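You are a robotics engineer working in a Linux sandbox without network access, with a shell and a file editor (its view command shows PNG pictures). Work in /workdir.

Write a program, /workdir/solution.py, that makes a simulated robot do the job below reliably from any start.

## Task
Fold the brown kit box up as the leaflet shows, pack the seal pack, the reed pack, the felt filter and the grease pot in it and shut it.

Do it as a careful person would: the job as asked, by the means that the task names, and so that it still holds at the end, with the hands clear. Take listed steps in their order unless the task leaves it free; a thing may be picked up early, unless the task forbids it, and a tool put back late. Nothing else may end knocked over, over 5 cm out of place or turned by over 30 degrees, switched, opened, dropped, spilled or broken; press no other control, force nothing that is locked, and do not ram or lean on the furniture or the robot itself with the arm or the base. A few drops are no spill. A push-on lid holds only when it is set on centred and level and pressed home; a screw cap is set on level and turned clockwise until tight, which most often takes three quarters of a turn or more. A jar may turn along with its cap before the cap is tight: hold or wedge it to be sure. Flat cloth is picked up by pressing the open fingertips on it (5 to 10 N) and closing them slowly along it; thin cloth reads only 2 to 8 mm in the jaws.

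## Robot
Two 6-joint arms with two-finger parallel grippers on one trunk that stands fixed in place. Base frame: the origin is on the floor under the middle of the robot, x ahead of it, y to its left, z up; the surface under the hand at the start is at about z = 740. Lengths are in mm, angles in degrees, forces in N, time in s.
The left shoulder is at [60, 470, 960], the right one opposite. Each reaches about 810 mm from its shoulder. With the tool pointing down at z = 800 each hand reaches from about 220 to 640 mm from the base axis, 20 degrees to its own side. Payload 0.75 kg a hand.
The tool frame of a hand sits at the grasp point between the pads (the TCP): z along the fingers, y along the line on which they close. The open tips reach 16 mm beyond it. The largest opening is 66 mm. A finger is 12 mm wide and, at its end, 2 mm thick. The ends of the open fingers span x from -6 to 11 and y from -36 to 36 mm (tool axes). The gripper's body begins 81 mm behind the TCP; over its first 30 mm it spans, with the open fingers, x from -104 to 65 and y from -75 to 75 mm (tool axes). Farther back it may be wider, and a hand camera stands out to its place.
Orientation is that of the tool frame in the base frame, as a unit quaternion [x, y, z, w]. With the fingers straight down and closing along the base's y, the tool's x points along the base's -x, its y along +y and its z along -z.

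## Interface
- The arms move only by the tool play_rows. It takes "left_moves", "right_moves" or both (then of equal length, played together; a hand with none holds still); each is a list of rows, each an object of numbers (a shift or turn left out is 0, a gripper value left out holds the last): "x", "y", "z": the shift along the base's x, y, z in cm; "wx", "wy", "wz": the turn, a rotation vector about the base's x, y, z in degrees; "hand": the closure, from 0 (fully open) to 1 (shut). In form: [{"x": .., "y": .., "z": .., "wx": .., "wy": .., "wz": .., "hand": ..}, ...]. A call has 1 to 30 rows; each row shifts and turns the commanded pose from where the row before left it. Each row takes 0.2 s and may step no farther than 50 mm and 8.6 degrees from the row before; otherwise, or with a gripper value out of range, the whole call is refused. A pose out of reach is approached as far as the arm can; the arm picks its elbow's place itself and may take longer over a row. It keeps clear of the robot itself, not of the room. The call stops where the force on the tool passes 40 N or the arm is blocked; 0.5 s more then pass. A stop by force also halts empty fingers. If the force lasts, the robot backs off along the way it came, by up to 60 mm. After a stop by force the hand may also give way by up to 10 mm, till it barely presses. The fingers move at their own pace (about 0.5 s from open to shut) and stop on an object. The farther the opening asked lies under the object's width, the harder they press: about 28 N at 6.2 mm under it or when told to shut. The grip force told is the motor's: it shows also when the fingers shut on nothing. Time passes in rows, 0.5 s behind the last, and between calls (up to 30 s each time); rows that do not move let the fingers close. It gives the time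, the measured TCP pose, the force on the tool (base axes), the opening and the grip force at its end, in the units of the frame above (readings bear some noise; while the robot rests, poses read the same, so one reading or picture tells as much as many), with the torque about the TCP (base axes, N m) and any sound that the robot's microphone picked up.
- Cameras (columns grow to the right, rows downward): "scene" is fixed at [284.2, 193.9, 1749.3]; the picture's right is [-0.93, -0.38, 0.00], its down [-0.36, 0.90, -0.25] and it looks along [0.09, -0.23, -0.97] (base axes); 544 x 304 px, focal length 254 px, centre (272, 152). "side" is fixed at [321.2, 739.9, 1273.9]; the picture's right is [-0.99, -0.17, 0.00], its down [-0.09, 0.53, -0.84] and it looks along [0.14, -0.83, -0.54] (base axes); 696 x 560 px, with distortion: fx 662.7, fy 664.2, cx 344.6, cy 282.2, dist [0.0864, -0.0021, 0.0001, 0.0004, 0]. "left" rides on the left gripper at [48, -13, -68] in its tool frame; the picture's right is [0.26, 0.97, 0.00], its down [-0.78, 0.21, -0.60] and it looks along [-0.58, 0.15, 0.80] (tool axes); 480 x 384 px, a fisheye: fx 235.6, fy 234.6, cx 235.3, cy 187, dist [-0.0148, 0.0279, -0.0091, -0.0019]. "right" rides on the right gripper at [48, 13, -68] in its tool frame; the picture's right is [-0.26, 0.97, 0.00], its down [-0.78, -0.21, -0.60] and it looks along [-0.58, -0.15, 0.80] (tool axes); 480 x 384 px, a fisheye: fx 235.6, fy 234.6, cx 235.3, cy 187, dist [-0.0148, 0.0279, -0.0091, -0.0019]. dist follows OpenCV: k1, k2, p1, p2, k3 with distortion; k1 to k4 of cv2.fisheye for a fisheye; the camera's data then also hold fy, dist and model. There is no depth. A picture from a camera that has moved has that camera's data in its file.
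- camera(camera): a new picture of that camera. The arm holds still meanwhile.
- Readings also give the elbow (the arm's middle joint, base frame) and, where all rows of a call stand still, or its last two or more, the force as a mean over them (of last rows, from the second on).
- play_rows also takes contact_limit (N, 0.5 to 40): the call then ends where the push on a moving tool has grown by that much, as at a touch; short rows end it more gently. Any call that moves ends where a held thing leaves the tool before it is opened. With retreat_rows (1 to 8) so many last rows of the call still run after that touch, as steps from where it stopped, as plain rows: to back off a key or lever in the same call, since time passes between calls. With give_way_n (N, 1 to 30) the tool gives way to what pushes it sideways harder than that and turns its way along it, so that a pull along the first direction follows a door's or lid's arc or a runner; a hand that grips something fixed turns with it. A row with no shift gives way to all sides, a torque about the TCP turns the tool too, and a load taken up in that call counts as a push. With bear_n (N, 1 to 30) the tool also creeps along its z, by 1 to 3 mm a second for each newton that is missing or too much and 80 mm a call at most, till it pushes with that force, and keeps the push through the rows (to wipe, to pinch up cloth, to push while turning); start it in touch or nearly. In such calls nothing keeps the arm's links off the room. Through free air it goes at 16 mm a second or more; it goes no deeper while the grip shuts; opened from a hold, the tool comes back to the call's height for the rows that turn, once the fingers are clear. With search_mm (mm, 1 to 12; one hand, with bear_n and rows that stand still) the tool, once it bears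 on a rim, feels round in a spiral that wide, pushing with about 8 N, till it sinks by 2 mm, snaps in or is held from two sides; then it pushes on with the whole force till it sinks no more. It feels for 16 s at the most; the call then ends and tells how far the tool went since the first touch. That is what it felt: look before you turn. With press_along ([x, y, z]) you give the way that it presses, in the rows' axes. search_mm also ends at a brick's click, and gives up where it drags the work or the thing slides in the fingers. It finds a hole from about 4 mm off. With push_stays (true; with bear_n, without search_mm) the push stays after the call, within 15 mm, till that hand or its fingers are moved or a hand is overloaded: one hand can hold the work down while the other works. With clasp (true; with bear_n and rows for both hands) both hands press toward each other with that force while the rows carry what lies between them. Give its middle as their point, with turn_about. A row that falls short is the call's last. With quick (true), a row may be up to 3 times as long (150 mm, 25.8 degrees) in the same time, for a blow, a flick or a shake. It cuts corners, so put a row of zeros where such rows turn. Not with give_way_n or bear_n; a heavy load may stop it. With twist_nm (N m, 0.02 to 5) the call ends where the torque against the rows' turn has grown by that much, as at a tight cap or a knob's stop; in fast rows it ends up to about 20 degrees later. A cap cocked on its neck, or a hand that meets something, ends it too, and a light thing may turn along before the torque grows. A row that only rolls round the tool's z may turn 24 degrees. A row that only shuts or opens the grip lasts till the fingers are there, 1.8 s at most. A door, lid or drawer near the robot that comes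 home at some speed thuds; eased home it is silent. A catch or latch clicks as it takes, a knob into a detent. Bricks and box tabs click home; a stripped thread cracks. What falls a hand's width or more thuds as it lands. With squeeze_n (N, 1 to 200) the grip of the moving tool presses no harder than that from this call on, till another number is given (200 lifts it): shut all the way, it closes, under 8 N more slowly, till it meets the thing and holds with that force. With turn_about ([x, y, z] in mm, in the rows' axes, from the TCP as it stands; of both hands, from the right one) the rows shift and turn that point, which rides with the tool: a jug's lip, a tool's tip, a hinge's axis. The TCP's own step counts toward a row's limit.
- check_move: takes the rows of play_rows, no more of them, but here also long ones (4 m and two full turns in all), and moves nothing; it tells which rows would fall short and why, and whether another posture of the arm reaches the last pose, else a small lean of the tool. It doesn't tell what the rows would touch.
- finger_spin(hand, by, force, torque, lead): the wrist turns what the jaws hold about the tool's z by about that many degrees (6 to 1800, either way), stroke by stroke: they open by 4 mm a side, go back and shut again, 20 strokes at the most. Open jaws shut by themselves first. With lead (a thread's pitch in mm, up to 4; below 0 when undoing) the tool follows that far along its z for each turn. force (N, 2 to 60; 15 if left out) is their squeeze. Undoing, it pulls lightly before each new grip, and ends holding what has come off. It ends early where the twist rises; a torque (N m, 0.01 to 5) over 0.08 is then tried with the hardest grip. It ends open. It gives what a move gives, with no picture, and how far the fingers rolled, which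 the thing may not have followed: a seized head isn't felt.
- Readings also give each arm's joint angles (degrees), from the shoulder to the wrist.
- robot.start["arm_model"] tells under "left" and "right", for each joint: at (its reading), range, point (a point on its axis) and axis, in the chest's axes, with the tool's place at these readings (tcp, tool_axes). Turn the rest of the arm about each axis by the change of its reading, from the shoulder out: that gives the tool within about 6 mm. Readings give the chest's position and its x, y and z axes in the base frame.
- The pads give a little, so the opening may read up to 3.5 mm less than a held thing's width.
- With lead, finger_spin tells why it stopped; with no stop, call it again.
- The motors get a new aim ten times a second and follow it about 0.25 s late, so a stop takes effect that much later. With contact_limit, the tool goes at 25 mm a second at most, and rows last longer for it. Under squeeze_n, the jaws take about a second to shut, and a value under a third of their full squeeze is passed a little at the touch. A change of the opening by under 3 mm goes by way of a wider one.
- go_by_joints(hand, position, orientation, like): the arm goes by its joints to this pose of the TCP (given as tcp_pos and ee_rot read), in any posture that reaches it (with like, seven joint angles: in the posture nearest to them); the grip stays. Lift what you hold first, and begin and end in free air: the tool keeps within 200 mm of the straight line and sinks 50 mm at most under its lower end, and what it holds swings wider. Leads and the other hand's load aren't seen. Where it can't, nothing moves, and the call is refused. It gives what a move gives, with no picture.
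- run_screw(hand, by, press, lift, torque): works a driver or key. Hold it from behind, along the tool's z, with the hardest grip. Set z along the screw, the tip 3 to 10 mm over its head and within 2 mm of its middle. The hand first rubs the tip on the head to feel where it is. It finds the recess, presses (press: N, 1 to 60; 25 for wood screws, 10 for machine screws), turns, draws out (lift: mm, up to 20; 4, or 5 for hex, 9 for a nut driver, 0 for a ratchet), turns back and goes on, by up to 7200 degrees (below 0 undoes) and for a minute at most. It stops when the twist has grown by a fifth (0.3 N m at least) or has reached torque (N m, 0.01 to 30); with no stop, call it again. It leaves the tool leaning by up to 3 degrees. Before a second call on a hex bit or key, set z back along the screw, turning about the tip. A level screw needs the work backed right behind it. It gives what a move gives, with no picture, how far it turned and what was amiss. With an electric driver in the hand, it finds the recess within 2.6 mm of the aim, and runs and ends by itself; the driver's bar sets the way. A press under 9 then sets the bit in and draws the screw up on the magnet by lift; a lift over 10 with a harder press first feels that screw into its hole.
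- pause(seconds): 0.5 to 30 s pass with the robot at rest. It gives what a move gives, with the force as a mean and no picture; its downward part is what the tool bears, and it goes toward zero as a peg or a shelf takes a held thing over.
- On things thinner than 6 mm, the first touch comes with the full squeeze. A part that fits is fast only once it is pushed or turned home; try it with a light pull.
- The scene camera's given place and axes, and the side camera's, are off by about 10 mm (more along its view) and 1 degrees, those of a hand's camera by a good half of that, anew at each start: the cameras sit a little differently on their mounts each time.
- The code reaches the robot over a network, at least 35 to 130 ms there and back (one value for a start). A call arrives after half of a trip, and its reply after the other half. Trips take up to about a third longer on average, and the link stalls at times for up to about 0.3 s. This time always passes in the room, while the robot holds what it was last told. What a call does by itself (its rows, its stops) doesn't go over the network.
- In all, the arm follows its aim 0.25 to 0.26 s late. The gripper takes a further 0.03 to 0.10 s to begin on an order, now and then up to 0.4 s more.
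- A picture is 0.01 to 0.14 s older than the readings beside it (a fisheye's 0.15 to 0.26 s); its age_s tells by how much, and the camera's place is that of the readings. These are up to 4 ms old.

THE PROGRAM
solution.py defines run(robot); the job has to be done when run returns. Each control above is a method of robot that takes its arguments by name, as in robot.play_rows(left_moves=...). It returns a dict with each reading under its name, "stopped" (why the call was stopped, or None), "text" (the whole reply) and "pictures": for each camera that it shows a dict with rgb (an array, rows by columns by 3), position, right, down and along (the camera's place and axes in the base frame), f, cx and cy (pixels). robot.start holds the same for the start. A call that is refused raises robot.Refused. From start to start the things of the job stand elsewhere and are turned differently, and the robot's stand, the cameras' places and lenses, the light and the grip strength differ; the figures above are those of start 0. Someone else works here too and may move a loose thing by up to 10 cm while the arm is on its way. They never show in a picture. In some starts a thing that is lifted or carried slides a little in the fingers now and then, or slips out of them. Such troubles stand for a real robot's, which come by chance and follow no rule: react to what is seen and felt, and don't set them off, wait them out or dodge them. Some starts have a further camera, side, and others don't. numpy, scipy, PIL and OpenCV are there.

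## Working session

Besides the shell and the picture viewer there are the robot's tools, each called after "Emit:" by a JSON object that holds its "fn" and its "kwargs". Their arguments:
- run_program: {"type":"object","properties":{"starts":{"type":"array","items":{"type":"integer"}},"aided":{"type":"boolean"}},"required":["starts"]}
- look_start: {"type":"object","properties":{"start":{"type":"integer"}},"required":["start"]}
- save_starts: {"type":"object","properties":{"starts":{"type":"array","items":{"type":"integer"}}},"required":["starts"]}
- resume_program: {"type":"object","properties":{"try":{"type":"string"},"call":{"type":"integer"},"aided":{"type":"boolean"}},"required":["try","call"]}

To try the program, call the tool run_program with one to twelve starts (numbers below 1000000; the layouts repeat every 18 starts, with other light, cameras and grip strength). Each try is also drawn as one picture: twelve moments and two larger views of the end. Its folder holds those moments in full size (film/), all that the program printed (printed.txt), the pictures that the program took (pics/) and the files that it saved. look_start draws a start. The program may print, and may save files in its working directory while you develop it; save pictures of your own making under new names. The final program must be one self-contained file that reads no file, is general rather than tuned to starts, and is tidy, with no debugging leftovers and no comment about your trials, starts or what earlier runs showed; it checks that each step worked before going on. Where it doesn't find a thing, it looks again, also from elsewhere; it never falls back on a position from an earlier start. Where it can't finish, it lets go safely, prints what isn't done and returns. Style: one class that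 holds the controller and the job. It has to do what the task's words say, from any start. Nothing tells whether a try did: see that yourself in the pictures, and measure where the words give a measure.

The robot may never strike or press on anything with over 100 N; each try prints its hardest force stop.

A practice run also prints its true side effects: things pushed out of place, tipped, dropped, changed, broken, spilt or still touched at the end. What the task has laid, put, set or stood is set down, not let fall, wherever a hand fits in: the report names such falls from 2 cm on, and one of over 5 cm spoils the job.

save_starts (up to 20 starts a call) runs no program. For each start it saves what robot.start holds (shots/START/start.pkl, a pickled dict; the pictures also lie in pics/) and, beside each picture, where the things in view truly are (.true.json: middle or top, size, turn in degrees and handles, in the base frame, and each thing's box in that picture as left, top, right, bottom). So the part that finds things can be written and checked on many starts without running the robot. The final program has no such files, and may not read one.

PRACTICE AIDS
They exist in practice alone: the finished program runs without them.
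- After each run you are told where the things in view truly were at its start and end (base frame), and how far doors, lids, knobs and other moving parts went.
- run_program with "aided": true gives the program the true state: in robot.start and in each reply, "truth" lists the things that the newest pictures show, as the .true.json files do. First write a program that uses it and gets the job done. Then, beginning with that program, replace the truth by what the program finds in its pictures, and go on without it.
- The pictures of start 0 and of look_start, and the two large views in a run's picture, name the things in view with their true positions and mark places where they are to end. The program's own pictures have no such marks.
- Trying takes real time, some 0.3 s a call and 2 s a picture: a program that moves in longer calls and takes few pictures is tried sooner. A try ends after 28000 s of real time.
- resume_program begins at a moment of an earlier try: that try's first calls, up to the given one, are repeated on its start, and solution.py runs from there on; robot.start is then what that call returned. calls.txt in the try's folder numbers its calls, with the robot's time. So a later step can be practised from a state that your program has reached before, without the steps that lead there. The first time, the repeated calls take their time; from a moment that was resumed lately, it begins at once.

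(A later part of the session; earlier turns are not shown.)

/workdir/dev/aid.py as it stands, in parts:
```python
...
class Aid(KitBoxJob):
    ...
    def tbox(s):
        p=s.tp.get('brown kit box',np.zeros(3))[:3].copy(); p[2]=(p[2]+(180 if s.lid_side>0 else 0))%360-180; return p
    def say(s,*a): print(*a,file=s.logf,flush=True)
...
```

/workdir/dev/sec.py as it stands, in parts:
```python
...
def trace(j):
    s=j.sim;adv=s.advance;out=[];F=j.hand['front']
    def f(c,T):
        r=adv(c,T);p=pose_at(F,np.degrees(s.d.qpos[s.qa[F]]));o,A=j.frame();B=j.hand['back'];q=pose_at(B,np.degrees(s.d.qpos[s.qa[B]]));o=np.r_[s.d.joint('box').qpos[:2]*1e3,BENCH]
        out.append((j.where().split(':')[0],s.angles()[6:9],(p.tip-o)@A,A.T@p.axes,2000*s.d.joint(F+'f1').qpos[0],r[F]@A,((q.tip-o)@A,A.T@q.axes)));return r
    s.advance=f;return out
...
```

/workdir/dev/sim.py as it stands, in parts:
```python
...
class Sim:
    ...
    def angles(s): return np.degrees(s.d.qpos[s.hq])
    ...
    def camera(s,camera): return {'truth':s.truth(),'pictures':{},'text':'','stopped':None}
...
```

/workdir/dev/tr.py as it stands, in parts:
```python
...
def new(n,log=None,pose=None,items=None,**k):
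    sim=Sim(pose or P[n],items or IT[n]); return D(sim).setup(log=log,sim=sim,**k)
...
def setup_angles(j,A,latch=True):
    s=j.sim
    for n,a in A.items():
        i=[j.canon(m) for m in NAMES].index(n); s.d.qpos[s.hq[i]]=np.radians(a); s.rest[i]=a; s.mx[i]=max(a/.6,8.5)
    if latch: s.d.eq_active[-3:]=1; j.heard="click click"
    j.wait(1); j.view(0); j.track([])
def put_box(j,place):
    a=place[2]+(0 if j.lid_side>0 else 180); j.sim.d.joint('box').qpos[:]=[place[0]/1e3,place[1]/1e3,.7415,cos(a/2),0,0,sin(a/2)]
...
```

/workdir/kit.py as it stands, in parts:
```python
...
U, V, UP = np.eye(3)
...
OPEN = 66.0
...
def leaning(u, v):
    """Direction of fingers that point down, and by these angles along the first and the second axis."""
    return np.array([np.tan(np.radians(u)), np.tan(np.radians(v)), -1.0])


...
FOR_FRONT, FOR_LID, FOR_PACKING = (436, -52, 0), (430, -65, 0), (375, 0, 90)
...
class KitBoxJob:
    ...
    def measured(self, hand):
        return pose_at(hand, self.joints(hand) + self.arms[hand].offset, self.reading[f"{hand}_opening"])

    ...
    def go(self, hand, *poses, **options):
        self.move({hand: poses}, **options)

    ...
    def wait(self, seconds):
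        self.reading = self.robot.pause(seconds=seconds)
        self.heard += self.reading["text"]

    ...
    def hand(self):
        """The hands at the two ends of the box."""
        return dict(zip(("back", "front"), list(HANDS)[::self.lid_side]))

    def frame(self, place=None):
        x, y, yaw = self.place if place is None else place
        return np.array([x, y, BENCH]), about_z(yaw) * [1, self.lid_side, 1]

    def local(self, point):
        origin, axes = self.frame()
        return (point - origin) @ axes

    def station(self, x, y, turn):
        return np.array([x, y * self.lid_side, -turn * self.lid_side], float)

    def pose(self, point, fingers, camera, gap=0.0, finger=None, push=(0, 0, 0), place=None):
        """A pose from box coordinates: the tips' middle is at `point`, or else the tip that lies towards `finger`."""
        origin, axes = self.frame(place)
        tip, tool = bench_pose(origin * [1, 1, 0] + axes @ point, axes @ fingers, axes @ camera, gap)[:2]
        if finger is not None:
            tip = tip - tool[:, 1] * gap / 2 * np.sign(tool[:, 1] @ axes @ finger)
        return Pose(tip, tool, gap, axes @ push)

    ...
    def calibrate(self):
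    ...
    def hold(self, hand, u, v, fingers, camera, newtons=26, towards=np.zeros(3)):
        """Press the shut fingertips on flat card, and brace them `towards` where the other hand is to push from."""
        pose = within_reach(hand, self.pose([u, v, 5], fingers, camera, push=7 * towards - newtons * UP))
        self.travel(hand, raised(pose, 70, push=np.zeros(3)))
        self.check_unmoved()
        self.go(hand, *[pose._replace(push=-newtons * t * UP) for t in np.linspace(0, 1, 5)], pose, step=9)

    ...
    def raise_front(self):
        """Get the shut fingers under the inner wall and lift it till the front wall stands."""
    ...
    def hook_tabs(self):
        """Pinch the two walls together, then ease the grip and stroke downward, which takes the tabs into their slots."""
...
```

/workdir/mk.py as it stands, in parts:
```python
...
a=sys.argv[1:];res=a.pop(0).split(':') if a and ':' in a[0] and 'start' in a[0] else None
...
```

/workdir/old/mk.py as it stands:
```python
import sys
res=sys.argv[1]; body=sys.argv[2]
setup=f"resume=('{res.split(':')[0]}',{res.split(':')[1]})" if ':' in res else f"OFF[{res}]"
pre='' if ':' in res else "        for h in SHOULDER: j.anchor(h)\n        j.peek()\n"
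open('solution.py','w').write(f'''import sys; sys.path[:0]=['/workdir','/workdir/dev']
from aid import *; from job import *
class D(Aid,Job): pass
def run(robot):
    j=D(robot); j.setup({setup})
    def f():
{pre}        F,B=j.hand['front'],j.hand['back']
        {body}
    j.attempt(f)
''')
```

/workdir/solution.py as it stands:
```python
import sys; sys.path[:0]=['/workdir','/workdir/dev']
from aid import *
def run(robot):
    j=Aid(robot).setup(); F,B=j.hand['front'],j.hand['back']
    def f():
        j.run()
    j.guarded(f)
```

```bash
cd /workdir && sed -n 1060,1321p kit.py
```

```text
            self.lift_lid()
        self.push_lid_up(15)
        self.wait(15)
        self.go(self.hand["back"], self.behind_lid(90, reach=30, off=222, push=0), step=25)
        self.rise(self.hand["back"], 230)
        self.check_fold(20)

    def lift_lid(self):
        """Break the back wall's crease by lifting the lid at a wing, which may turn between the lightly shut jaws."""
        def at(angle, gap):
            point = on_panel("near wing", {"back wall": angle, "near wing": 96}, 30, 197, -1.5)
            return self.pose(point, leaning(0, np.interp(angle, [0, 68], [-15, 8])), -V, gap)

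        hand = self.hand["back"]
        self.travel(hand, at(0, 36))
        self.go(hand, at(0, 0), at(0, 0), at(0, 0), squeeze_n=8)
        self.go(hand, *[at(a, 0) for a in np.linspace(0, 68, 18)])
        self.wait(10)
        self.go(hand, at(55, 0), at(42, 0), at(32, 0), at(32, 36), at(32, 36), raised(at(32, 36), 60), squeeze_n=200)

    def behind_lid(self, wall, lid=0.0, reach=153.0, off=2.0, **options):
        return self.behind("lid", {"back wall": wall, "lid": lid}, reach, off=off, **options)

    def push_lid_up(self, start):
        hand = self.hand["back"]
        self.travel(hand, self.behind_lid(start, under=45, off=70), 215)
        self.go(hand, *[self.behind_lid(a, under=np.interp(a, [15, 60, 90], [45, 60, 55])) for a in np.arange(start, 91, 4)], step=18)
        self.go(hand, self.behind_lid(90, reach=45, push=3), step=9)

    def shut(self):
        """The back hand swings the lid down while the front hand tucks the flap in behind the front wall."""
        def at(lid, push=5.0):
            return self.behind_lid(91, lid, np.interp(lid, [0, 40, 90], [45, 48, 60]), off=0, push=push,
                                   lean=np.interp(lid, [40, 70, 90], [50, 30, 12]), gap=np.interp(lid, [0, 30], [0, OPEN]))

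        def tuck(lid, flap, off=0.0, push=0.0):
            point = on_panel("flap", {"back wall": 90, "lid": lid, "flap": flap}, 26, 0, off)
            return self.pose(point, leaning(0, 56), -U, push=push * V)

        front, back = self.hand["front"], self.hand["back"]
        self.bring_box(FOR_LID)
        self.steady()
        self.folding = {"back wall": 88, "lid": 92, "flap": 88}
        self.push_lid_up(32)
        self.go(back, *[at(lid) for lid in np.arange(0, 56, 2.5)])
        self.rise(front, 70)
        self.go(front, self.pose([0, -130, 75], leaning(0, 56), -U))
        self.go(back, at(60), at(64), at(67))
        self.go(front, tuck(67, 90, 35), tuck(67, 90, 10), tuck(67, 105, 0, 6), step=6)
        lids = np.linspace(67, 77, 6)
        self.move({front: [tuck(lid, 105, 0, 6) for lid in lids], back: [at(lid) for lid in lids]})
        self.go(front, self.pose([0, -110, 80], leaning(0, 56), -U))
        self.go(back, *[at(lid, 5 + (lid - 77) / 2) for lid in np.linspace(77, 92, 8)])
        self.wait(20)
        self.check_fold(6)

    # ------------------------------------------------------------ the things
    def note(self, name, views):
        """Note where a thing is, if one of these views shows it."""
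        found = [find for view in views for find in spot(view, THINGS[name])]
        self.places.pop(name, None)
        if found:
            self.places[name] = max(found, key=lambda find: find[0])[1]
        return bool(found)

    def look_for(self, name, hand):
        self.wait(0.5)
        return self.note(name, [self.view(hand)])

    def search(self, name, near):
        """Look over the bench for a thing, beginning near a point."""
        for x, y, lean in sorted(LOOKOUTS, key=lambda lookout: np.hypot(lookout[0] + 50 - near[0], lookout[1] - near[1])):
            hand = self.hand_for(y)
            self.travel(hand, within_reach(hand, bench_pose([x, y, 220], leaning(lean, 0), -U, OPEN)), 220)
            if self.look_for(name, hand):
                return
        raise Setback(f"the {name} is not to be seen")

    def hand_for(self, y):
        """The hand for this side of the bench; the other one gets out of its way."""
        hand, other = list(HANDS)[::1 if y > 0 else -1]
        if np.linalg.norm(self.aimed(other).tip - home_pose(other).tip) > 20:
            self.travel(other, home_pose(other), 220)
        return hand

    def obstacles(self, but):
        things = [thing_points(THINGS[name], place) for name, place in self.places.items() if name != but]
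        return np.concatenate([STAND, self.box_points()[:, 0, 0], *things])

    def in_box(self, name):
        u, v, _ = self.local(thing_points(THINGS[name], self.places[name])).T
        return np.abs(u).max() < 81 and -65 < v.min() and v.max() < 72

    def grasp_for(self, name, hand):
        """The most upright grasp across a thing that the arm reaches and that touches nothing else."""
        thing, (x, y, yaw), obstacles = THINGS[name], self.places[name], self.obstacles(name)
        floor = CARD if np.all(np.abs(self.local([x, y, BENCH])) < 90) else 0
        rolls = {roll: 0 for roll in range(0, 180, 20 if is_round(thing) else 180)}
        if not is_round(thing):
            rolls.update({90: 30} if thing.length < 60 else {-22: 15, 22: 15})
        now, options = self.aimed(hand), []
        reluctance = 16 if np.hypot(*(now.tip[:2] - [x, y])) < 40 else 1  # a hand over the thing keeps its roll
        for (roll, cost), flip, pitch, bank in product(rolls.items(), (0, 180), range(-48, 49, 4), (-10, -5, 0, 5, 10)):
            way = about_z(yaw + roll + flip)
            cost += abs(pitch) + 2.5 * abs(bank) + way[0, 0] + reluctance * np.linalg.norm(way[:, 0] - now.axes[:, 0])
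            options.append((cost, way, pitch, bank))
        options.sort(key=lambda option: option[0])
        jaws = (OPEN, 5), (min(thing.width + 12, OPEN), 1), (min(thing.width + 8, OPEN), -4)
        for leeway, (gap, room) in product((1, -1.5), jaws):
            for _, way, pitch, bank in options:
                tips = [x, y, floor + 5 + gap / 2 * sin(abs(bank))] + 6 * sin(pitch) * way[:, 0]
                pose = bench_pose(tips, way @ leaning(pitch, bank), way[:, 0], gap)
                if self.leeway(hand, pose) > leeway and min(clearance(raised(pose, up), obstacles) for up in (0, 40)) > room:
                    return pose
        raise Setback(f"no hand can get at the {name}")

    def pick(self, name):
        """Close in on a thing, looking as the hand goes, and take it. Gives the hand and its pose."""
        thing, height = THINGS[name], 90
        if name not in self.places:
            self.search(name, self.aimed(min(HANDS, key=lambda hand: self.aimed(hand).tip[2])).tip)
        for _ in range(9):
            place = self.places[name]
            hand = self.hand_for(place[1])
            grasp, now = self.grasp_for(name, hand), self.aimed(hand)
            above = within_reach(hand, raised(grasp, height))
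            if np.linalg.norm(above.tip - now.tip) > 12 or np.abs(inverse(hand, above) - inverse(hand, now)).max() > 25:
                height = 90
                self.travel(hand, within_reach(hand, raised(grasp, height)), max(95, now.tip[2] - BENCH))
            elif height == 90:
                height = 35
                self.go(hand, within_reach(hand, raised(grasp, height)))
            else:
                break
            if not self.look_for(name, hand):
                self.search(name, place)
        else:
            raise Setback(f"the {name} does not keep its place")
        self.go(hand, raised(grasp, 25), grasp, grasp, step=6)
        grasp = grasp._replace(gap=0)
        self.go(hand, grasp, grasp, grasp, grasp)
        if not thing.width - 8 < self.measured(hand).gap < thing.length + 2:
            self.release(hand, thing)
            raise Setback(f"the {name} is not between the fingers")
        self.carrying = hand, grasp, thing
        return hand, grasp

    def check_held(self):
        hand, _, thing = self.carrying
        if self.measured(hand).gap < thing.width / 2:
            raise Setback("it slipped out of the fingers")

    def set_down(self, pose):
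        hand, _, thing = self.carrying
        self.check_held()
        self.go(hand, raised(pose, 10), step=10)
        self.go(hand, pose, pose._replace(push=-3 * UP), step=3)
        self.release(hand, thing)

    def release(self, hand, thing):
        self.carrying, now = None, self.aimed(hand)
        self.go(hand, *[Pose(now.tip, now.axes, min(max(thing.width, self.measured(hand).gap) + 10, OPEN))] * 4)
        self.rise(hand)

    def put_back(self):
        if self.carrying:
            hand, grasp, _ = self.carrying
            try:
                self.check_held()
                self.travel(hand, raised(grasp, 20), 75)
                self.set_down(grasp)
            finally:
                self.carrying = None

    def work_zone(self):
        """Points that the box and the hands will sweep over from now on."""
        origin, axes = self.frame(self.station(*FOR_LID))
        lanes = origin + np.arange(-350, 451, 20)[:, None] * axes[:, 1]
        ways = np.concatenate([np.linspace(self.place, self.station(*station), 5) for station in FOR_SIDE.values()])
        return np.concatenate([lanes, *[self.box_points(place)[::3, 0, 0] for place in ways]])[:, :2]

    def set_aside(self, name, hand, grasp):
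        """Put the thing in the hand on a free part of the bench where it can be taken from straight above."""
        zone, (x, y, yaw) = self.work_zone(), self.places[name]
        others = [place[:2] for other, place in self.places.items() if other != name]
        spots = [np.array(point) for point in product(range(330, 600, 15), range(-560, 561, 15))]
        for goal in sorted(spots, key=lambda point: np.hypot(*(point - [x, y]))):
            if (np.hypot(*(goal - SHOULDER[hand][:2])) > 545 or np.hypot(*(zone - goal).T).min() < THINGS[name].length / 2 + 55
                    or any(np.hypot(*(other - goal)) < 100 for other in others)):
                continue
            for turn in (0, 30, -30, 60, -60, 90, -90):
                way = about_z(turn)
                pose = Pose(np.r_[goal, 0] + way @ (grasp.tip - [x, y, 0]), way @ grasp.axes, 0)
                if self.leeway(hand, pose) > 3 and clearance(pose._replace(gap=OPEN), self.obstacles(name)) > 10:
                    self.travel(hand, raised(pose, 25), 40)
                    self.set_down(pose)
                    self.places[name] = np.r_[goal, yaw + turn]
                    if not self.look_for(name, hand):
                        self.search(name, goal)
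                    return
        raise Setback(f"there is no free place for the {name}")

    def make_room(self):
        """Set aside the things that are in the way, and fetch those that lie too far out."""
        for name in THINGS:
            if name not in self.places:
                self.search(name, self.place)
        for name, thing in THINGS.items():
            place = self.places[name][:2]
            if (np.hypot(*(self.work_zone() - place).T).min() < thing.length / 2 + 40
                    or min(np.hypot(*(shoulder[:2] - place)) for shoulder in SHOULDER.values()) > 610):
                self.set_aside(name, *self.pick(name))

    def pack(self, name):
        thing = THINGS[name]
        self.bring_box(FOR_PACKING, (10, 20, 6))
        for _ in range(3):
            hand, grasp = self.pick(name)
            if grasp.axes[2, 2] < -cos(9) and self.measured(hand).gap < thing.width + 1:
                break
            self.set_aside(name, hand, grasp)
        else:
            raise Setback(f"the {name} cannot be taken from above")
        slot = self.pose([-self.lid_side * thing.slot[0], thing.slot[1], CARD + 5], leaning(0, 0), -V)
        self.travel(hand, within_reach(hand, raised(slot, 67)), 75)
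        self.check_held()
        self.check_unmoved()
        goal = within_reach(hand, slot._replace(tip=slot.tip - self.slid(hand, thing) * slot.axes[:, 0]))
        self.go(hand, raised(goal, 55))
        self.set_down(goal)
        if not self.look_for(name, hand):
            self.search(name, slot.tip)
        askew = not is_round(thing) and abs(cos(self.places[name][2] - self.place[2])) > sin(15)
        if askew or np.abs(self.places[name] - slot.tip)[:2].max() > 7:
            raise Setback(f"the {name} does not lie at its place in the box")

    def slid(self, hand, thing):
        """How far along the fingers' width the thing in the hand is off their middle."""
        view, (tip, axes) = self.view(hand), self.measured(hand)[:2]
        evidence, yaw = thing_evidence(view, thing), np.degrees(np.arctan2(axes[1, 0], axes[0, 0]))

        def match(shift):
            x, y, z = tip + shift * axes[:, 0]
            return evidence[thing_cover(view, thing, [x, y, yaw], z - BENCH - 4)].mean()

        return max(range(-20, 21), key=match)

    def check_packing(self):
        """Look at all things once more, since putting one in may have disturbed another."""
        views = []
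        for s in HANDS.values():
            hand = self.hand_for(s)
            above = bench_pose([self.place[0] - 10, self.place[1] + 25 * s, 140], leaning(0, 0), -U, OPEN)
            self.travel(hand, within_reach(hand, above), 140)
            self.wait(0.5)
            views.append(self.view(hand))
        for name in [name for name in THINGS if not (self.note(name, views) and self.in_box(name))]:
            self.pack(name)


def run(robot):
    KitBoxJob(robot).run()
```

```bash
cd /workdir && cat /tmp/s2.py; cat dev/fr.py; python3 dev/fr.py '073*' 1 | head -120
```

```text
import sys; sys.path[:0]=['/workdir/dev']
from tr import *; from sec import *
ims=[]
for st in ((5,1,24),(47,63,58)):
    j=new(3,log='/tmp/s.log',items=[(495,500,0),(653,500,0),(459,-500,0),(387,-500,0)]);j.calibrate();put_box(j,j.station(*FOR_FRONT))
    A={'far side':87,'near side':90,'far front ear':85,'near front ear':85};A.update(zip(('front wall','wall top','inner wall'),st))
    setup_angles(j,A,False);o=trace(j)
    try: j.fold_front();print(st,'ok')
    except Setback as e: print(st,e)
    print(max(np.linalg.norm(x[5]) for x in o),{k:sum(x[0]==k for x in o) for k in('roll_front','hook_tabs','steady')},[l for l in open('/tmp/s.log') if '!!' in l])
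    ims+=show(o,('bend_wall_top','roll_front'),8,4)
grid(ims,8,'/workdir/tmp/a.png')
import pickle,sys,glob,re
sys.path[:0]=['/workdir','/workdir/dev']
import kit
for d in sorted(glob.glob(f'/workdir/runs/{sys.argv[1]}')):
    S=pickle.load(open(d+'/snaps.pkl','rb'));L=open(d+'/log.txt').read().split('\n')
    I=[i for i,l in enumerate(L) if 'raise_front' in l and l[0]=='#']
    if not I: continue
    i=I[0];n=int(L[i].split()[0][1:]);T=S[n]['true']
    print(d[-2:],n,'click' if S[max(S)]['heard'].count('click')>1 else 'BAD',*[f"{k}={T.get(k,[-99])[0]:.0f}/{S[n]['angles'].get(k,0):.0f}" for k in('far side','near side','far front ear','near front ear','front wall','wall top','inner wall')],[l for l in L[:i] if '@  box' in l][-1].split('] ')[1])
    if len(sys.argv)>2:
      for l in L[i:i+14]:
        if 'rise' in l: break
        print('    ',re.sub(r'\s+',' ',l).replace('. ',' ').replace('.]',']')[:100])
22 234 click far side=86/87 near side=90/91 far front ear=86/85 near front ear=84/85 front wall=6/3 wall top=7/0 inner wall=22/27 [-3.2 -1.1 -0.6
     #234 raise_front:990 F [ 2 -95 63] e [ 2.2 -2.3 0.9] f [-7 -5 6] g65.8
     #237 roll_front:1002 F [ -1 -72 20] e [-1.4 -0.2 0 ] f [-11 -12 9] g22.9
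     #238 hook_tabs:1011 F [ 0 -79 17] e [ 0.2 -1.4 3.5] f [ 8 8 -5] g8.3
     #239 hook_tabs:1016 F [ -2 -79 3] e [-2.3 -1 -3.6] f [2 4 9] g9.4
      ** ['heard: click, click']
     #240 hook_tabs:1017 F [ -1 -87 3] e [-1.3 -9.4 -4.3] f [-4 -8 16] g34.3
24 225 click far side=87/89 near side=91/91 far front ear=86/85 near front ear=86/85 front wall=6/1 wall top=19/0 inner wall=22/27 [7.2 1.9 0.7
     #225 raise_front:990 F [ 3 -93 66] e [ 3 -0.4 3.5] f [-7 -5 5] g65.9
     #230 roll_front:1002 F [ 0 -71 22] e [0.2 0.9 2.6] f [-8 -8 8] g22.6
     #231 hook_tabs:1011 F [ 1 -79 21] e [ 1.3 -0.6 6.6] f [ 7 8 -4] g8.6
     #232 hook_tabs:1016 F [ 2 -78 20] e [ 2 -0.3 12.7] f [ 0 -1 28] g8.6
      ** ['heard: click, click']
     #233 hook_tabs:1017 F [ -2 -82 4] e [-2.3 -4.2 -2.9] f [-3 -3 8] g35.5
25 262 click far side=88/89 near side=89/91 far front ear=86/85 near front ear=85/85 front wall=8/2 wall top=15/0 inner wall=16/27 [2.  3.4 0.9
     #262 raise_front:990 F [ 3 -95 66] e [ 2.7 -2.7 3.6] f [-7 -6 4] g65.9
     #266 roll_front:1002 F [ 1 -70 24] e [1.5 2.5 3.8] f [-7 -7 7] g26.5
     #267 hook_tabs:1011 F [ 1 -78 16] e [ 0.9 -0.2 2 ] f [10 8 -7] g8.4
     #268 hook_tabs:1016 F [ -1 -78 5] e [-1.3 -0.1 -2.3] f [1 0 6] g9.2
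      ** ['heard: click, click']
     #269 hook_tabs:1017 F [ -2 -81 3] e [-2.2 -2.5 -4 ] f [ 1 -1 7] g35.4
31 281 BAD far side=86/87 near side=90/90 far front ear=85/85 near front ear=84/85 front wall=6/3 wall top=5/0 inner wall=22/26 [2.  3.3 0.7
     #281 raise_front:990 F [ 3 -94 60] e [ 3 -1.1 -2.5] f [-8 -5 6] g66.0
     #288 roll_front:1002 F [ -1 -72 21] e [-1 0.3 1.1] f [-10 -12 8] g21.1
     #290 hook_tabs:1011 F [ -1 -78 15] e [-0.9 0.2 1 ] f [11 12 -9] g8.2
     #291 hook_tabs:1016 F [ -1 -78 10] e [-1 0.3 2.5] f [-0 -2 10] g8.8
     #292 hook_tabs:1016 F [ -3 -78 6] e [-2.8 -0.4 -1.1] f [8 8 6] g9.2
     #293 hook_tabs:1017 F [ -5 -80 4] e [-5.2 -2.2 -2.8] f [-10 -7 2] g36.4
32 259 click far side=88/89 near side=90/90 far front ear=86/85 near front ear=86/85 front wall=6/6 wall top=18/0 inner wall=19/21 [ 4.6  1.2 -0.2
     #259 raise_front:990 F [ 1 -97 66] e [ 1.1 -0.7 2.7] f [-7 -5 5] g65.5
     #264 roll_front:1002 F [ 1 -71 22] e [1.3 0.6 2.1] f [-5 -9 7] g22.7
     #265 hook_tabs:1011 F [ -1 -79 18] e [-0.9 -0.5 3.6] f [ 8 9 -7] g8.6
     #266 hook_tabs:1016 F [ -0 -79 13] e [-0.3 -1.1 5.8] f [-3 -2 19] g8.6
      ** ['heard: click, click']
     #267 hook_tabs:1017 F [ -3 -82 3] e [-3.4 -4 -3.6] f [-6 -4 7] g35.3
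33 295 click far side=91/91 near side=91/91 far front ear=86/85 near front ear=87/85 front wall=12/5 wall top=4/0 inner wall=15/30 [7.1 8.4 0.4
     #295 raise_front:990 F [ 1 -89 62] e [0.9 1.3 0.4] f [-6 -6 6] g65.9
     #299 roll_front:1002 F [ -1 -69 21] e [-1.2 2.9 1.7] f [-9 -8 6] g24.6
     #300 hook_tabs:1011 F [ 0 -72 18] e [0 5.6 4 ] f [ 9 14 -8] g18.9
     #301 hook_tabs:1011 F [ 0 -77 16] e [0.1 1.1 1.9] f [ 6 8 -7] g8.6
     #302 hook_tabs:1016 F [ -0 -77 9] e [-0.5 0.6 1.5] f [-1 3 10] g8.9
      ** ['heard: click, click']
     #303 hook_tabs:1017 F [ -1 -82 3] e [-1.1 -3.5 -4 ] f [-3 -2 5] g35.9
34 271 BAD far side=87/88 near side=91/90 far front ear=85/85 near front ear=86/85 front wall=5/1 wall top=1/0 inner wall=21/28 [6.3 4.5 0.5
     #271 raise_front:990 F [ 1 -92 65] e [ 1 -0.3 3.2] f [-6 -6 6] g66.1
     #277 roll_front:1002 F [ -2 -70 21] e [-1.6 1.7 1.7] f [ -9 -10 5] g24.3
     #279 hook_tabs:1011 F [ 0 -78 14] e [ 0.3 0.2 -0 ] f [11 12 -9] g8.0
     #280 hook_tabs:1016 F [ 1 -79 8] e [ 0.9 -0.7 1.1] f [ 7 7 12] g8.7
     #281 hook_tabs:1016 F [ -2 -79 4] e [-1.7 -1 -3.3] f [-1 -0 5] g9.1
     #282 hook_tabs:1017 F [ -1 -85 4] e [-0.8 -6.7 -2.8] f [-6 -8 7] g35.3
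36 270 BAD far side=88/89 near side=91/91 far front ear=87/85 near front ear=88/85 front wall=5/3 wall top=1/0 inner wall=24/27 [ 1.9 -0.9  0.1
     #270 raise_front:990 F [ 0 -91 64] e [0.3 1.6 1.1] f [-7 -5 5] g65.9
     #275 roll_front:1002 F [ -3 -71 20] e [-2.7 1.2 -0.2] f [-5 -5 6] g25.7
     #277 hook_tabs:1011 F [ -3 -80 14] e [-3 -2.3 0.1] f [10 10 -8] g8.3
     #278 hook_tabs:1016 F [ -2 -81 10] e [-1.9 -2.9 3.1] f [-3 -1 13] g8.8
     #279 hook_tabs:1016 F [ -3 -81 5] e [-3 -2.6 -1.6] f [-2 1 7] g9.2
     #280 hook_tabs:1017 F [ -3 -85 5] e [-2.5 -6.6 -2 ] f [-9 -7 6] g35.5
```

```bash
cd /workdir && cat mk.py; ./T 073 34 250 284 | cut -c1-170; ls dev; grep -n -i "crease\|yield\|break" dev/*.py | head -30
```

```text
import sys
# mk.py [run:call] "setup keywords" ["code"]
a=sys.argv[1:];res=a.pop(0).split(':') if a and ':' in a[0] and 'start' in a[0] else None
kw=','.join(([f"resume=('{res[0]}',{res[1]})"] if res else [])+[k for k in a[:1] if k])
open('/workdir/solution.py','w').write(f'''import sys; sys.path[:0]=['/workdir','/workdir/dev']
from aid import *
def run(robot):
    j=Aid(robot).setup({kw}); F,B=j.hand['front'],j.hand['back']
    def f():
        {a[1] if len(a)>1 else 'j.run()'}
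    j.guarded(f)
''')
#251 prise:879 F [1 -138 52] e [0.7 6.2 4.5] f [1 -9 -1] g66.1
#252 prise:881 F [-2 -170 44] e [-1.9 0.6 0.7] f [10 6 -3] g66.1
#253 engage:867 F [-3 -170 6] e [-2.6 -1.3 0.3] f [5 1 15] g66.1
#254 engage:870 F [-4 -155 6] e [-4 6.1 2.4] f [-5 -10 6] g66.1
#255 fold_up:893 F [1 -121 58] e [0.6 -0.2 3.5] f [-0 -4 -4] g66.1
#257 fold_up:897 F [-3 -165 78] e [-3.2 -2.4 -2.6] f [-2 -0 -6] g66.1
#258 rise:622 F [0 -164 91] e [0 -1 0.7] f [-3 -0 -6] g66.1
#259 rise:622 B [0 51 88] e [0.4 -1 -2.2] f [-1 -0 -6] g0.0
#260 look_at_box:765 B [-41 225 217] e [2.8 0.2 -3.2] f [0 -1 -6] g0.0
#260 look_at_box:765 F [-47 -145 221] e [-1.2 -0.3 1.4] f [-1 -0 -5] g0.0
@ box [435 -52 1] [6.3 4.5 0.5] front wall 1/5 inner wall 28/21
#265 travel:629 B [2 53 91] e [2.3 0.6 1.4] f [-7 7 2] g0.0
#266 travel:631 B [1 54 76] e [1.4 2.1 1.3] f [1 -1 4] g0.0
#268 hold:812 B [4 52 5] e [3.7 -0.5 0.3] f [2 -3 14] g0.0
#269 travel:629 F [-2 -222 90] e [-1.7 1.3 0 ] f [3 1 3] g0.0
#270 travel:631 F [-0 -223 22] e [-0.5 0.6 1 ] f [-7 -1 4] g0.0
#271 raise_front:990 F [1 -92 65] e [1 -0.3 3.2] f [-6 -6 6] g66.1
#277 roll_front:1002 F [-2 -70 21] e [-1.6 1.7 1.7] f [-9 -10 5] g24.3
#279 hook_tabs:1011 F [0 -78 14] e [0.3 0.2 -0 ] f [11 12 -9] g8.0
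#280 hook_tabs:1016 F [1 -79 8] e [0.9 -0.7 1.1] f [7 7 12] g8.7
#281 hook_tabs:1016 F [-2 -79 4] e [-1.7 -1 -3.3] f [-1 -0 5] g9.1
#282 hook_tabs:1017 F [-1 -85 4] e [-0.8 -6.7 -2.8] f [-6 -8 7] g35.3
#283 rise:622 F [-0 -81 90] e [-0.2 -2.8 0.2] f [-2 -1 -6] g35.7
__pycache__
aid.py
blank.png
cam.py
carve.py
ed.py
fitcal.py
fitcam.py
fitfric.py
fmax.py
fr.py
geo0.py
items.json
jd.py
pic.py
plot.py
poses.json
pr2.py
prise.py
rp.py
sec.py
show.py
sim.py
summ.py
tops.py
tr.py
x1.py
x2.py
x3.py
dev/fr.py:12:        if 'rise' in l: break
dev/rp.py:13:                j=job(st);yield f.split('/')[-2].replace('_start',':')+f':{Vs[-1][0]}',j,lambda:[j.seen(c,{**L,'rgb':cv2.imdecode(L['rgb'],1)},q) for n,c,L,q in Vs],a
dev/sim.py:119:                if (q<LO).any() or (q>HI).any() or abs(q-now).max()>90: stop=f'out of reach {h} {q.round()}';break
dev/sim.py:122:            if stop: break
dev/sim.py:128:                break
dev/x1.py:25:        if 'click, click' in j.heard: break
dev/x1.py:53:        if j.measured(F).gap<9.2: break
dev/x2.py:10:        if j.heard.count('click')>1: break
dev/x2.py:15:        if j.heard.count('click')>1: break
dev/x2.py:40:        if j.heard.count('click')>1: break
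dev/x3.py:22:        if a<=4: break
dev/x3.py:42:        if a<2.2: out+='e' if hi==cut else 'X';break
```

```bash
cd /workdir && cat dev/aid.py | cut -c1-220; sed -n 1,100p dev/sim.py | cut -c1-220
```

```text
"""Development wrapper round kit.py: logging against the truth, snapshots for resuming."""
import sys,pickle,copy,traceback,inspect,os,time
sys.path[:0]=['/workdir','/workdir/dev']
import kit; from kit import *
np.set_printoptions(precision=1,suppress=True,linewidth=200)
class Count:
    def __init__(s,robot,job): s.r=robot; s.n=0; s.start=robot.start; s.Refused=robot.Refused; s.job=job
    def __getattr__(s,k):
        def f(**a):
            s.n+=1; o=getattr(s.r,k)(**a)
            if k=='camera': s.job.got(o)
            return o
        return f
SKIP=('robot','sim','logf','snaps','frames','data','first','last','peeks')
class Aid(KitBoxJob):
    sim=None; first=0; last=99; peeks=()
    def setup(s,resume=None,log='log.txt',**k):
        s.robot=Count(s.robot,s); s.logf=open(log,'w') if log else sys.stdout; s.snaps={}; s.frames=[]; s.true={}; s.data=[]; s.tp={}; s.stepno=0; kit.print=lambda *a:s.say('@ PRINT',*a); s.__dict__.update(k)
        if resume:
            s.__dict__.update(pickle.load(open(f'/workdir/runs/{resume[0]}/snaps.pkl','rb'))[resume[1]]); s.robot.n=resume[1]; s.first=s.stepno
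        return s
    def canon(s,n):
        n=n.replace('brown kit box ','').replace('lid wing','wing').replace('lid flap','flap');a,b=('far','near')[::s.lid_side]
        return n.replace('right',a).replace('left',b)
    def got(s,o):
        for t in o.get('truth',[]):
            if 'now' in t: s.true[s.canon(t['name'])]=(float(t['now']),s.robot.n)
            elif t['name'] in THINGS or t['name']=='brown kit box':
                n=t['name'];p=np.array([*t['centre'][:2],t['yaw'],t['centre'][2]-BENCH,t.get('tilt',0)],float)
                if n in s.tp and np.hypot(*(p-s.tp[n])[:2])>15: s.say('  > jump',s.robot.n,s.where(),n,s.tp[n],p)
                s.tp[n]=p
        if s.true.get('inner wall',[0,-1])[1]==s.robot.n: s.true['inner wall']=(s.true['inner wall'][0]+s.true.get('wall top',[0])[0],s.robot.n)
    def tbox(s):
        p=s.tp.get('brown kit box',np.zeros(3))[:3].copy(); p[2]=(p[2]+(180 if s.lid_side>0 else 0))%360-180; return p
    def say(s,*a): print(*a,file=s.logf,flush=True)
    def state(s): return copy.deepcopy({k:({a:b for a,b in v.items() if a!='pictures'} if k=='reading' else v) for k,v in s.__dict__.items() if k not in SKIP})
    def where(s):
        f=[f for f in inspect.stack(0) if f.filename.endswith('kit.py') and f.function not in('play','move','go','swing','<lambda>','view','<listcomp>')]; return f'{f[0].function}:{f[0].lineno}' if f else '-'
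    def steps(s): return super().steps()[s.first:s.last]
    def attempt(s,what,step):
        names=[w for w,_ in super().steps()]; s.stepno=names.index(what) if what in names else 99
        def f():
            s.snaps[s.robot.n]=s.state(); s.say(f"@{s.stepno} #{s.robot.n} {s.reading['clock']:.0f}s {what}")
            try: step()
            except Exception: s.say('@  at',' '.join(f'{f.name}:{f.lineno}' for f in traceback.extract_tb(sys.exc_info()[2]) if f.filename.endswith('kit.py')),'#',s.robot.n); raise
        return super().attempt(what,f)
    def play(s,tracks,**o):
        try: super().play(tracks,**o)
        except Setback as e:
            for h,t in tracks.items(): s.say('  range',h,np.min([q for q,*_ in t],0),np.max([q for q,*_ in t],0))
            raise
        finally:
            w=s.where();A=s.frame()[1]
            for h in tracks:
                m=s.measured(h);s.say(f"#{s.robot.n} {w} {'F' if h==s.hand['front'] else 'B'}",s.local(m.tip).round(),'e',(m.tip-s.aimed(h).tip)@A,'f',(s.reading[h+'_wrist_force']@A).round(),f'g{m.gap:.1f}')
                if min(q[4] for q,*_ in tracks[h])<16: s.say('  !! J5',w,h,round(min(q[4] for q,*_ in tracks[h])))
            x=[l for l in s.reading['text'].split('\n') if l and not l.startswith(('left_','right_','chest','clock','stops so')) and 'joints allow' not in l]
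            if x: s.say('  **',x)
            if s.sim:
                bad={f'{a}/{b}':round(f) for (a,b),f in s.sim.hits.items() if 'finger' not in a or 'finger' in b or s.sim.own[s.sim.gn.index(b)] or b=='plate'}; s.sim.hits={}
                if bad: s.say('  !! HIT',w,bad)
                s.frames.append((f'{s.robot.n} {w}',s.sim.d.qpos.copy()))
            else:
                s.snaps[s.robot.n]=s.state()
                if w.split(':')[0] in s.peeks: s.peek()
    def peek(s,cam='scene'):
        old=dict(s.true); s.robot.camera(camera=cam)
        s.say('   >>',s.tbox(),*[f'{k} {v[0]:.0f},' for k,v in s.true.items() if abs(v[0]-old.get(k,[0])[0])>.7])
    def view(s,camera):
        v=super().view(camera); v.n=s.robot.n; return v
    def keep(s,kind,views,*a): s.data.append((kind,s.state(),[(v.n,v.camera,{**v.lens,'rgb':cv2.imencode('.png',v.lens['rgb'])[1]},v.joints) for v in views],*a))
    def fit_errors(s,views):
        s.keep('cal',views)
        try: super().fit_errors(views)
        finally: s.say('@  cal',s.place,s.place-s.tbox())
    def wait(s,t):
        super().wait(t)
        if 'click' in s.reading['text']: s.say('  ** click in wait')
    def track(s,views):
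        expected=s.folding; s.keep('track',views,expected); ok=super().track(views); T={k:v[0] for k,v in s.true.items() if v[1]>s.robot.n-4}
        s.say('@  box',*([] if ok else['LOST']),s.place.round(),*([s.place-s.tbox()] if s.tp else[]),*[f'{k} {a:.0f}/{T.get(k,np.nan):.0f}' for k,a in s.angles.items() if k in expected or abs(a-T.get(k,a))>7]); return ok
    def note(s,name,views):
        if len(views)==1: s.keep('note',views,name)
        ok=super().note(name,views); t=s.tp.get(name,np.zeros(5))
        s.say('  thing',s.robot.n,name,*([s.places[name],(s.places[name]-t[:3]+90)%180-90] if ok else['NONE']),t[3:]); return ok
    def slid(s,*a): d=super().slid(*a); s.say('  slid',d); return d
    def guarded(s,f):
        try: f()
        except Exception: s.say('@ CRASH',traceback.format_exc()[-900:])
        s.say('@ end',s.robot.n,s.reading['clock'],round(time.process_time()))
        if not s.sim:
            for n in ('snaps','data'): pickle.dump(getattr(s,n),open(n+'.pkl','wb'))
"""My own rough stand-in for the robot and the box (development only)."""
import sys; sys.path[:0]=['/workdir','/workdir/dev']
import numpy as np, mujoco, cv2
from kin import *
from scipy.spatial import ConvexHull
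from plot import grid
f3=lambda v:' '.join(f'{x/1000:.6f}' for x in np.ravel(v))
KP=np.array([198,320,380,100,220,212.]); FR=KP*np.radians([.1,1.1,.5,.17,.2,.2])
def rect(a,b,c,d): return [(a,c),(b,c),(b,d),(a,d)]
def panels():
    P={'base':(None,None,None,rect(-91.5,91.5,-81.5,81.5),0)}
    for n,s in (('right',1),('left',-1)):
        P[n+' side']=('base',(91.5*s,0),(0,-s),rect(91.5*s,144.5*s,-78.2,78.2),156)
        for e,t in (('front',-1),('back',1)):
            P[f'{n} {e} ear']=(n+' side',(120*s,78.2*t),(t,0),[(u*s,v*t) for u,v in [(95,78.2),(143,78.2),(143,118),(133.5,138.2),(95,138.2)]],50)
    P['front wall']=('base',(0,-81.5),(-1,0),rect(-93,93,-134.6,-81.5),183)
    P['wall top']=('front wall',(0,-134.6),(-1,0),rect(-89.5,89.5,-141.2,-134.6),179)
    P['inner wall']=('wall top',(0,-141.2),(-1,0),[(-89.5,-141.2),(89.5,-141.2),(86,-192.7),(-86,-192.7)],179)
    P['back wall']=('base',(0,81.5),(1,0),rect(-93,93,81.5,134.7),183)
    P['lid']=('back wall',(0,134.7),(1,0),rect(-87,87,134.7,287.7),174)
    for n,s in (('right',1),('left',-1)):
        P[n+' lid wing']=('lid',(87*s,200),(0,-s),[(u*s,v) for u,v in [(87,140),(108,150),(120,166),(132,189),(132,264),(87,281)]],141)
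    P['lid flap']=('lid',(0,287.7),(1,0),[(-82,287.7),(82,287.7),(70,333),(-70,333)],164)
    return P
PAN=panels(); NAMES=list(PAN)[1:]
ITEMS={'seal pack':('box',(29,27,10),'.2 .3 .8'),'reed pack':('box',(31,17,9),'.1 .6 .3'),'felt filter':('cylinder',(20.5,10),'.9 .9 .9'),'grease pot':('cylinder',(18.5,10.5),'.8 .1 .1')}
def xml(mu=.6,mub=.9):
    mesh=[]
    def body(n,o):
        par,h,ax,poly,L=PAN[n];h=np.array(h if h else (0,0),float);k=n.replace(' ','_');poly=np.array(poly)-h
        if n in('base','front wall','wall top','back wall','lid') or 'side' in n:
            g=f'type="box" pos="{f3([*poly.mean(0),0])}" size="{f3([*np.ptp(poly,axis=0)/2,1.5])}"'
        else:
            mesh.append(f'<mesh name="{k}" vertex="{f3([[*p,z] for p in poly for z in(-1.5,1.5)])}"/>');g=f'type="mesh" mesh="{k}"'
        j=f'<joint name="{n}" axis="{ax[0]} {ax[1]} 0" range="-90 176" damping="{L*3e-5}" armature="{L*1e-6}" frictionloss="{L*2e-5}" solreflimit=".004 1"/>' if par else '<joint name="box" type="free" armature=".0005"/>'
        return f'<body name="{n}" pos="{f3([*(h-o),0])}">{j}<geom name="{n}" {g} density="170" friction="{mu}" rgba=".75 .58 .38 1"/>'+''.join(body(c,h) for c in PAN if PAN[c][0]==n)+'</body>'
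    box=body('base',np.zeros(2))
    def bx(name,x,y,z,col='.25 .25 .28'): return f'<geom name="{name}" class="r" type="box" pos="{f3([np.mean(x),np.mean(y),np.mean(z)])}" size="{f3([np.ptp(x)/2,np.ptp(y)/2,np.ptp(z)/2])}" rgba="{col} 1"/>'
    for s in (1,-1):
        mesh.append(f'<mesh name="f{s}" vertex="{f3([[x,y*s,z] for z,X,Y in ((16,(-3,8),(0,2)),(-25,(-20,22),(2,19)),(-48,(-28,28),(3,23)),(-72,(-25,25),(3,23))) for x in X for y in Y])}"/>')
    arms='';act='';eq=''
    for h in SH:
        J=lambda i,a:f'<joint name="{h}{i}" axis="{a}" armature="{KP[i]*.0015}" damping="{KP[i]*.07}" frictionloss="{FR[i]}" solimpfriction=".999 .9999 .001" solreffriction=".004 1"/>'
        I=lambda m,p:f'<inertial mass="{m}" pos="{f3(p)}" diaginertia=".002 .002 .002"/>'
        cy=-14 if h=='left' else 14
        fing=''.join(f'<body name="{h}f{s}">{I(.01,[0,0,-40])}<joint name="{h}f{s}" type="slide" axis="0 {s} 0" range="0 .033" armature="3" damping="250"/><geom name="{h} finger{s}" class="r" type="mesh" mesh="f{s}" rgba
        arms+=f'''<body pos="{f3(SH[h])}">{I(.1,[0,0,0])}{J(0,"0 0 1")}<body>{J(1,"0 1 0")}{I(.79,.68*UP)}<geom class="r" name="{h} upper" type="box" pos=".02 0 .17" size=".025 .03 .13" contype="0" conaffinity="0"/>
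<body pos="{f3(UP)}">{J(2,"0 1 0")}{I(.74,[0,0,186])}{bx(h+' forearm',(-22,22),(-28,28),(20,235))}<body pos="0 0 .3">{J(3,"0 0 1")}{I(.001,[0,0,0])}{bx(h+' wrist',(-25,25),(-35,35),(-60,18))}<body>{J(4,"0 1 0")}{I(.12,[0
<body name="{h}" pos="0 0 .1998">{J(5,"0 0 1")}{I(.6,[-12,0,-85])}{bx(h+' rail',(-26,28),(-75,75),(-98,-72))}{bx(h+' motor',(-24,24),(-24,24),(-135,-98))}{bx(h+' cam',(30,65),(cy-10,cy+10),(-90,-65),'.2 .3 .6')}{bx(h+' b
        act+=''.join(f'<position joint="{h}{i}" kp="{KP[i]}"/>' for i in range(6))+f'<position joint="{h}f1" kp="18000" forcerange="-56 56"/>'
        eq+=f'<joint joint1="{h}f1" joint2="{h}f-1" solref=".004 1" solimp=".99 .999 .001"/>'
    items=''.join(f'<body name="{n}"><freejoint name="{n}"/><geom name="{n}" type="{t}" size="{f3(s)}" mass=".03" rgba="{c} 1" condim="4" friction=".5 .004"/></body>' for n,(t,s,c) in ITEMS.items())
    return f'''<mujoco><option timestep=".002" integrator="implicitfast" cone="elliptic" impratio="20" noslip_iterations="4"/><default><geom solref=".006 1" solimp=".97 .995 .001"/><default class="r"><geom friction=".9" 
<asset>{''.join(mesh)}</asset><worldbody><geom name="bench" type="box" pos=".6 0 .72" size=".36 .8 .02" friction="{mub}" rgba=".3 .55 .42 1"/><geom name="plate" type="box" pos=".06 0 .815" size=".15 .6 .025" rgba=".4 .4 
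<contact><exclude body1="leftf1" body2="leftf-1"/><exclude body1="rightf1" body2="rightf-1"/></contact>
<equality>{eq}{''.join(f'<joint name="{n}" joint1="{n}" polycoef="1.5708 0 0 0 0" active="false" solref=".004 1" solimp=".95 .99 .001"/>' for n in('front wall','wall top','inner wall'))}</equality><actuator>{act}</actuat
class Refused(Exception): pass
class Sim:
    Refused=Refused
    def __init__(s,pose=(409,-28,-171),items=None,off=None,my=1.2,**k):
        s.m=m=mujoco.MjModel.from_xml_string(xml(**k));s.d=d=mujoco.MjData(m)
        s.off=off or {h:np.zeros(6) for h in SH}
        d.joint('box').qpos[:]=[pose[0]/1e3,pose[1]/1e3,.7415,np.cos(np.radians(pose[2])/2),0,0,np.sin(np.radians(pose[2])/2)]
        for n,p in zip(ITEMS,items or [(495,354,-125),(653,356,-38),(459,-431,0),(387,-447,0)]):
            d.joint(n).qpos[:]=[p[0]/1e3,p[1]/1e3,.751,np.cos(np.radians(p[2])/2),0,0,np.sin(np.radians(p[2])/2)]
        s.qa={h:np.array([m.joint(f'{h}{i}').qposadr[0] for i in range(6)]) for h in SH};s.va={h:np.array([m.joint(f'{h}{i}').dofadr[0] for i in range(6)]) for h in SH};s.ca={'left':0,'right':7}
        s.hq=np.array([m.joint(n).qposadr[0] for n in NAMES]);s.hj=np.array([m.joint(n).id for n in NAMES]);s.My=np.array([PAN[n][4] for n in NAMES])*my/1000
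        s.rest=np.zeros(len(NAMES));s.mx=s.rest+8.5;s.cmd={};s.hits={};s.film=[];s.sound=''
        for h,y in (('left',1),('right',-1)):
            q=ik(h,[325,160*y,1030],np.diag([-1.,1,-1]));d.qpos[s.qa[h]]=np.radians(q+s.off[h]);d.ctrl[s.ca[h]:s.ca[h]+6]=np.radians(q+s.off[h]);s.cmd[h]=fk(h,q)
            d.ctrl[s.ca[h]+6]=d.joint(h+'f1').qpos[0]=d.joint(h+'f-1').qpos[0]=.033
        s.gn=[m.geom(i).name for i in range(m.ngeom)];s.own=[('left' if n.startswith('left') else 'right') if n not in PAN and n.split()[0] in SH else None for n in s.gn]
        s.advance(d.ctrl.copy(),.5);s.start=s.read()
    def angles(s): return np.degrees(s.d.qpos[s.hq])
    def forces(s):
        F={h:np.zeros(3) for h in SH};f=np.zeros(6);c=s.d.contact
        for i,(a,b) in enumerate(c.geom):
            if s.own[a] or s.own[b]:
                mujoco.mj_contactForce(s.m,s.d,i,f);w=c.frame[i].reshape(3,3).T@f[:3]
                if s.own[a]:F[s.own[a]]-=w
                if s.own[b]:F[s.own[b]]+=w
                k=(s.gn[a],s.gn[b]) if s.own[a] else (s.gn[b],s.gn[a]);s.hits[k]=max(s.hits.get(k,0),f[0])
        return F
    def advance(s,c1,T):
        c0=s.d.ctrl.copy();n=max(1,round(T/.02));d=s.d
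        for i in range(n):
            d.ctrl[:]=c0+(c1-c0)*(i+1)/n
            a=s.angles();s.mx=np.maximum(s.mx,a);y=.47*s.mx+4.5
            s.rest=np.clip(s.rest,a-y,a+np.minimum(y,30));s.rest+=np.maximum(np.minimum(.6*a,a-8.5)-s.rest,0)*.02/6
            s.m.jnt_stiffness[s.hj]=s.My*(.88+np.minimum(s.mx,90)/180)/np.radians(y);s.m.qpos_spring[s.hq]=np.radians(s.rest)
            mujoco.mj_step(s.m,d,10)
            if not d.eq_active[-1] and abs(a[6:9]-90).max()<14:
                c=np.radians(np.cumsum(a[6:9]))
                if abs(-81.5-np.cos(c)@[53.1,6.6,53]+74.9)<1.2 and np.sin(c)@[53.1,6.6,53]<1.5: d.eq_active[-3:]=1;s.sound='click, click'
        return s.forces()
    def read(s,stop=None):
        r={'stopped':stop,'text':(stop or '')+s.sound,'clock':s.d.time,'pictures':{}};F=s.forces();s.sound=''
        for h in SH:
            q=np.round((np.degrees(s.d.qpos[s.qa[h]])-s.off[h])/.088)*.088;p,R=fk(h,q)
            e=np.clip((s.d.qfrc_bias-s.d.qfrc_actuator)[s.va[h]]-jac(h,q)[:3].T@F[h],-FR,FR)
```

```bash
cd /workdir && mkdir -p tmp/ctx10 && cp kit.py tmp/ctx10/kit_wip.py && cp tmp/ctx9/kit1.py kit.py && cat > dev/x4.py <<'E'
from aid import *
def roll(j,table,dwell={},hook=True):
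    F=j.hand['front']
    def at(v, z, lean, gap, inward, down): return j.pose([0, v, z], leaning(0, lean), -U, gap, -V, inward * V - down * UP)
    def pk():
        if j.sim: a=j.sim.angles()[6:9]
        else:
            j.robot.camera(camera='scene');a=np.array([j.true[k][0] for k in('front wall','wall top','inner wall')]);a[2]-=a[1]
        m=j.measured(F);y=m.axes[:,1]*np.sign(m.axes[:,1]@j.frame()[1][:,1])*m.gap/2
        j.say('   ANG',a.round(),'outer',j.local(m.tip-y)[1:].round(),'inner',j.local(m.tip+y)[1:].round(),*([] if j.sim else[j.tbox()]))
    pk()
    for i,pair in enumerate(zip(table,table[1:])):
        j.go(F,*[at(*s) for s in np.linspace(*pair,8)],step=8)
        if i+1 in dwell: j.wait(dwell[i+1])
        pk()
    if hook: j.hook_tabs();pk()
OLD=kit.ROLL
N1=[(-105, 28, 48, OPEN, 2, 0), (-83, 40, 48, 52, 8, 0), (-83, 46, 50, 22, 8, 5), (-83, 40, 42, 24, 8, 14), (-83, 35, 36, 30, 6, 12)]+OLD[4:]
E
python3 mk.py 073_start34:271 "" "import x4; x4.roll(j,x4.OLD)"; cat > /tmp/s4.py <<'E'
import sys; sys.path[:0]=['/workdir/dev']
from tr import *; from sec import *; import x4
ims=[]
for T in sys.argv[1:]:
    st=(5,1,24)
    j=new(3,log='/tmp/s.log',items=[(495,500,0),(653,500,0),(459,-500,0),(387,-500,0)]);j.calibrate();put_box(j,j.station(*FOR_FRONT))
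    A={'far side':87,'near side':90,'far front ear':85,'near front ear':85};A.update(zip(('front wall','wall top','inner wall'),st))
    setup_angles(j,A,False);o=trace(j)
    j.hold(j.hand["back"], 0, 52, leaning(8, -33), -V, 20);j.raise_front()
    try: x4.roll(j,getattr(x4,T))
    except Setback as e: print(st,e)
    print(T,j.heard.count('click'));print(*[l for l in open('/tmp/s.log') if 'ANG' in l or '!!' in l],sep='')
E
python3 /tmp/s4.py OLD N1
```

```text
OLD 2
   ANG [80.  8. 37.] outer [-116.   40.] inner [-72.  89.]
   ANG [91. 19. 42.] outer [-83.  38.] inner [-44.  81.]
   ANG [89. 39. 56.] outer [-83.  37.] inner [-58.  58.]
   ANG [90. 42. 57.] outer [-82.  38.] inner [-56.  58.]
   ANG [91. 48. 51.] outer [-83.  34.] inner [-47.  55.]
   ANG [90. 53. 59.] outer [-83.  34.] inner [-45.  48.]
   ANG [90. 58. 68.] outer [-83.  33.] inner [-50.  40.]
   ANG [90. 67. 76.] outer [-83.  31.] inner [-56.  33.]
   ANG [90. 90. 90.] outer [-98.   7.] inner [-62.   6.]

(5, 1, 24) a move was stopped: the force on the tool passed its limit {'left': array([-0.5,  2.1, 16.1]), 'right': array([ -9.2, -17.2,  33.8])}
N1 0
   ANG [80.  8. 37.] outer [-116.   40.] inner [-72.  89.]
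   ANG [91. 14. 42.] outer [-83.  44.] inner [-47.  85.]
   ANG [91. 15. 46.] outer [-82.  50.] inner [-66.  69.]
```

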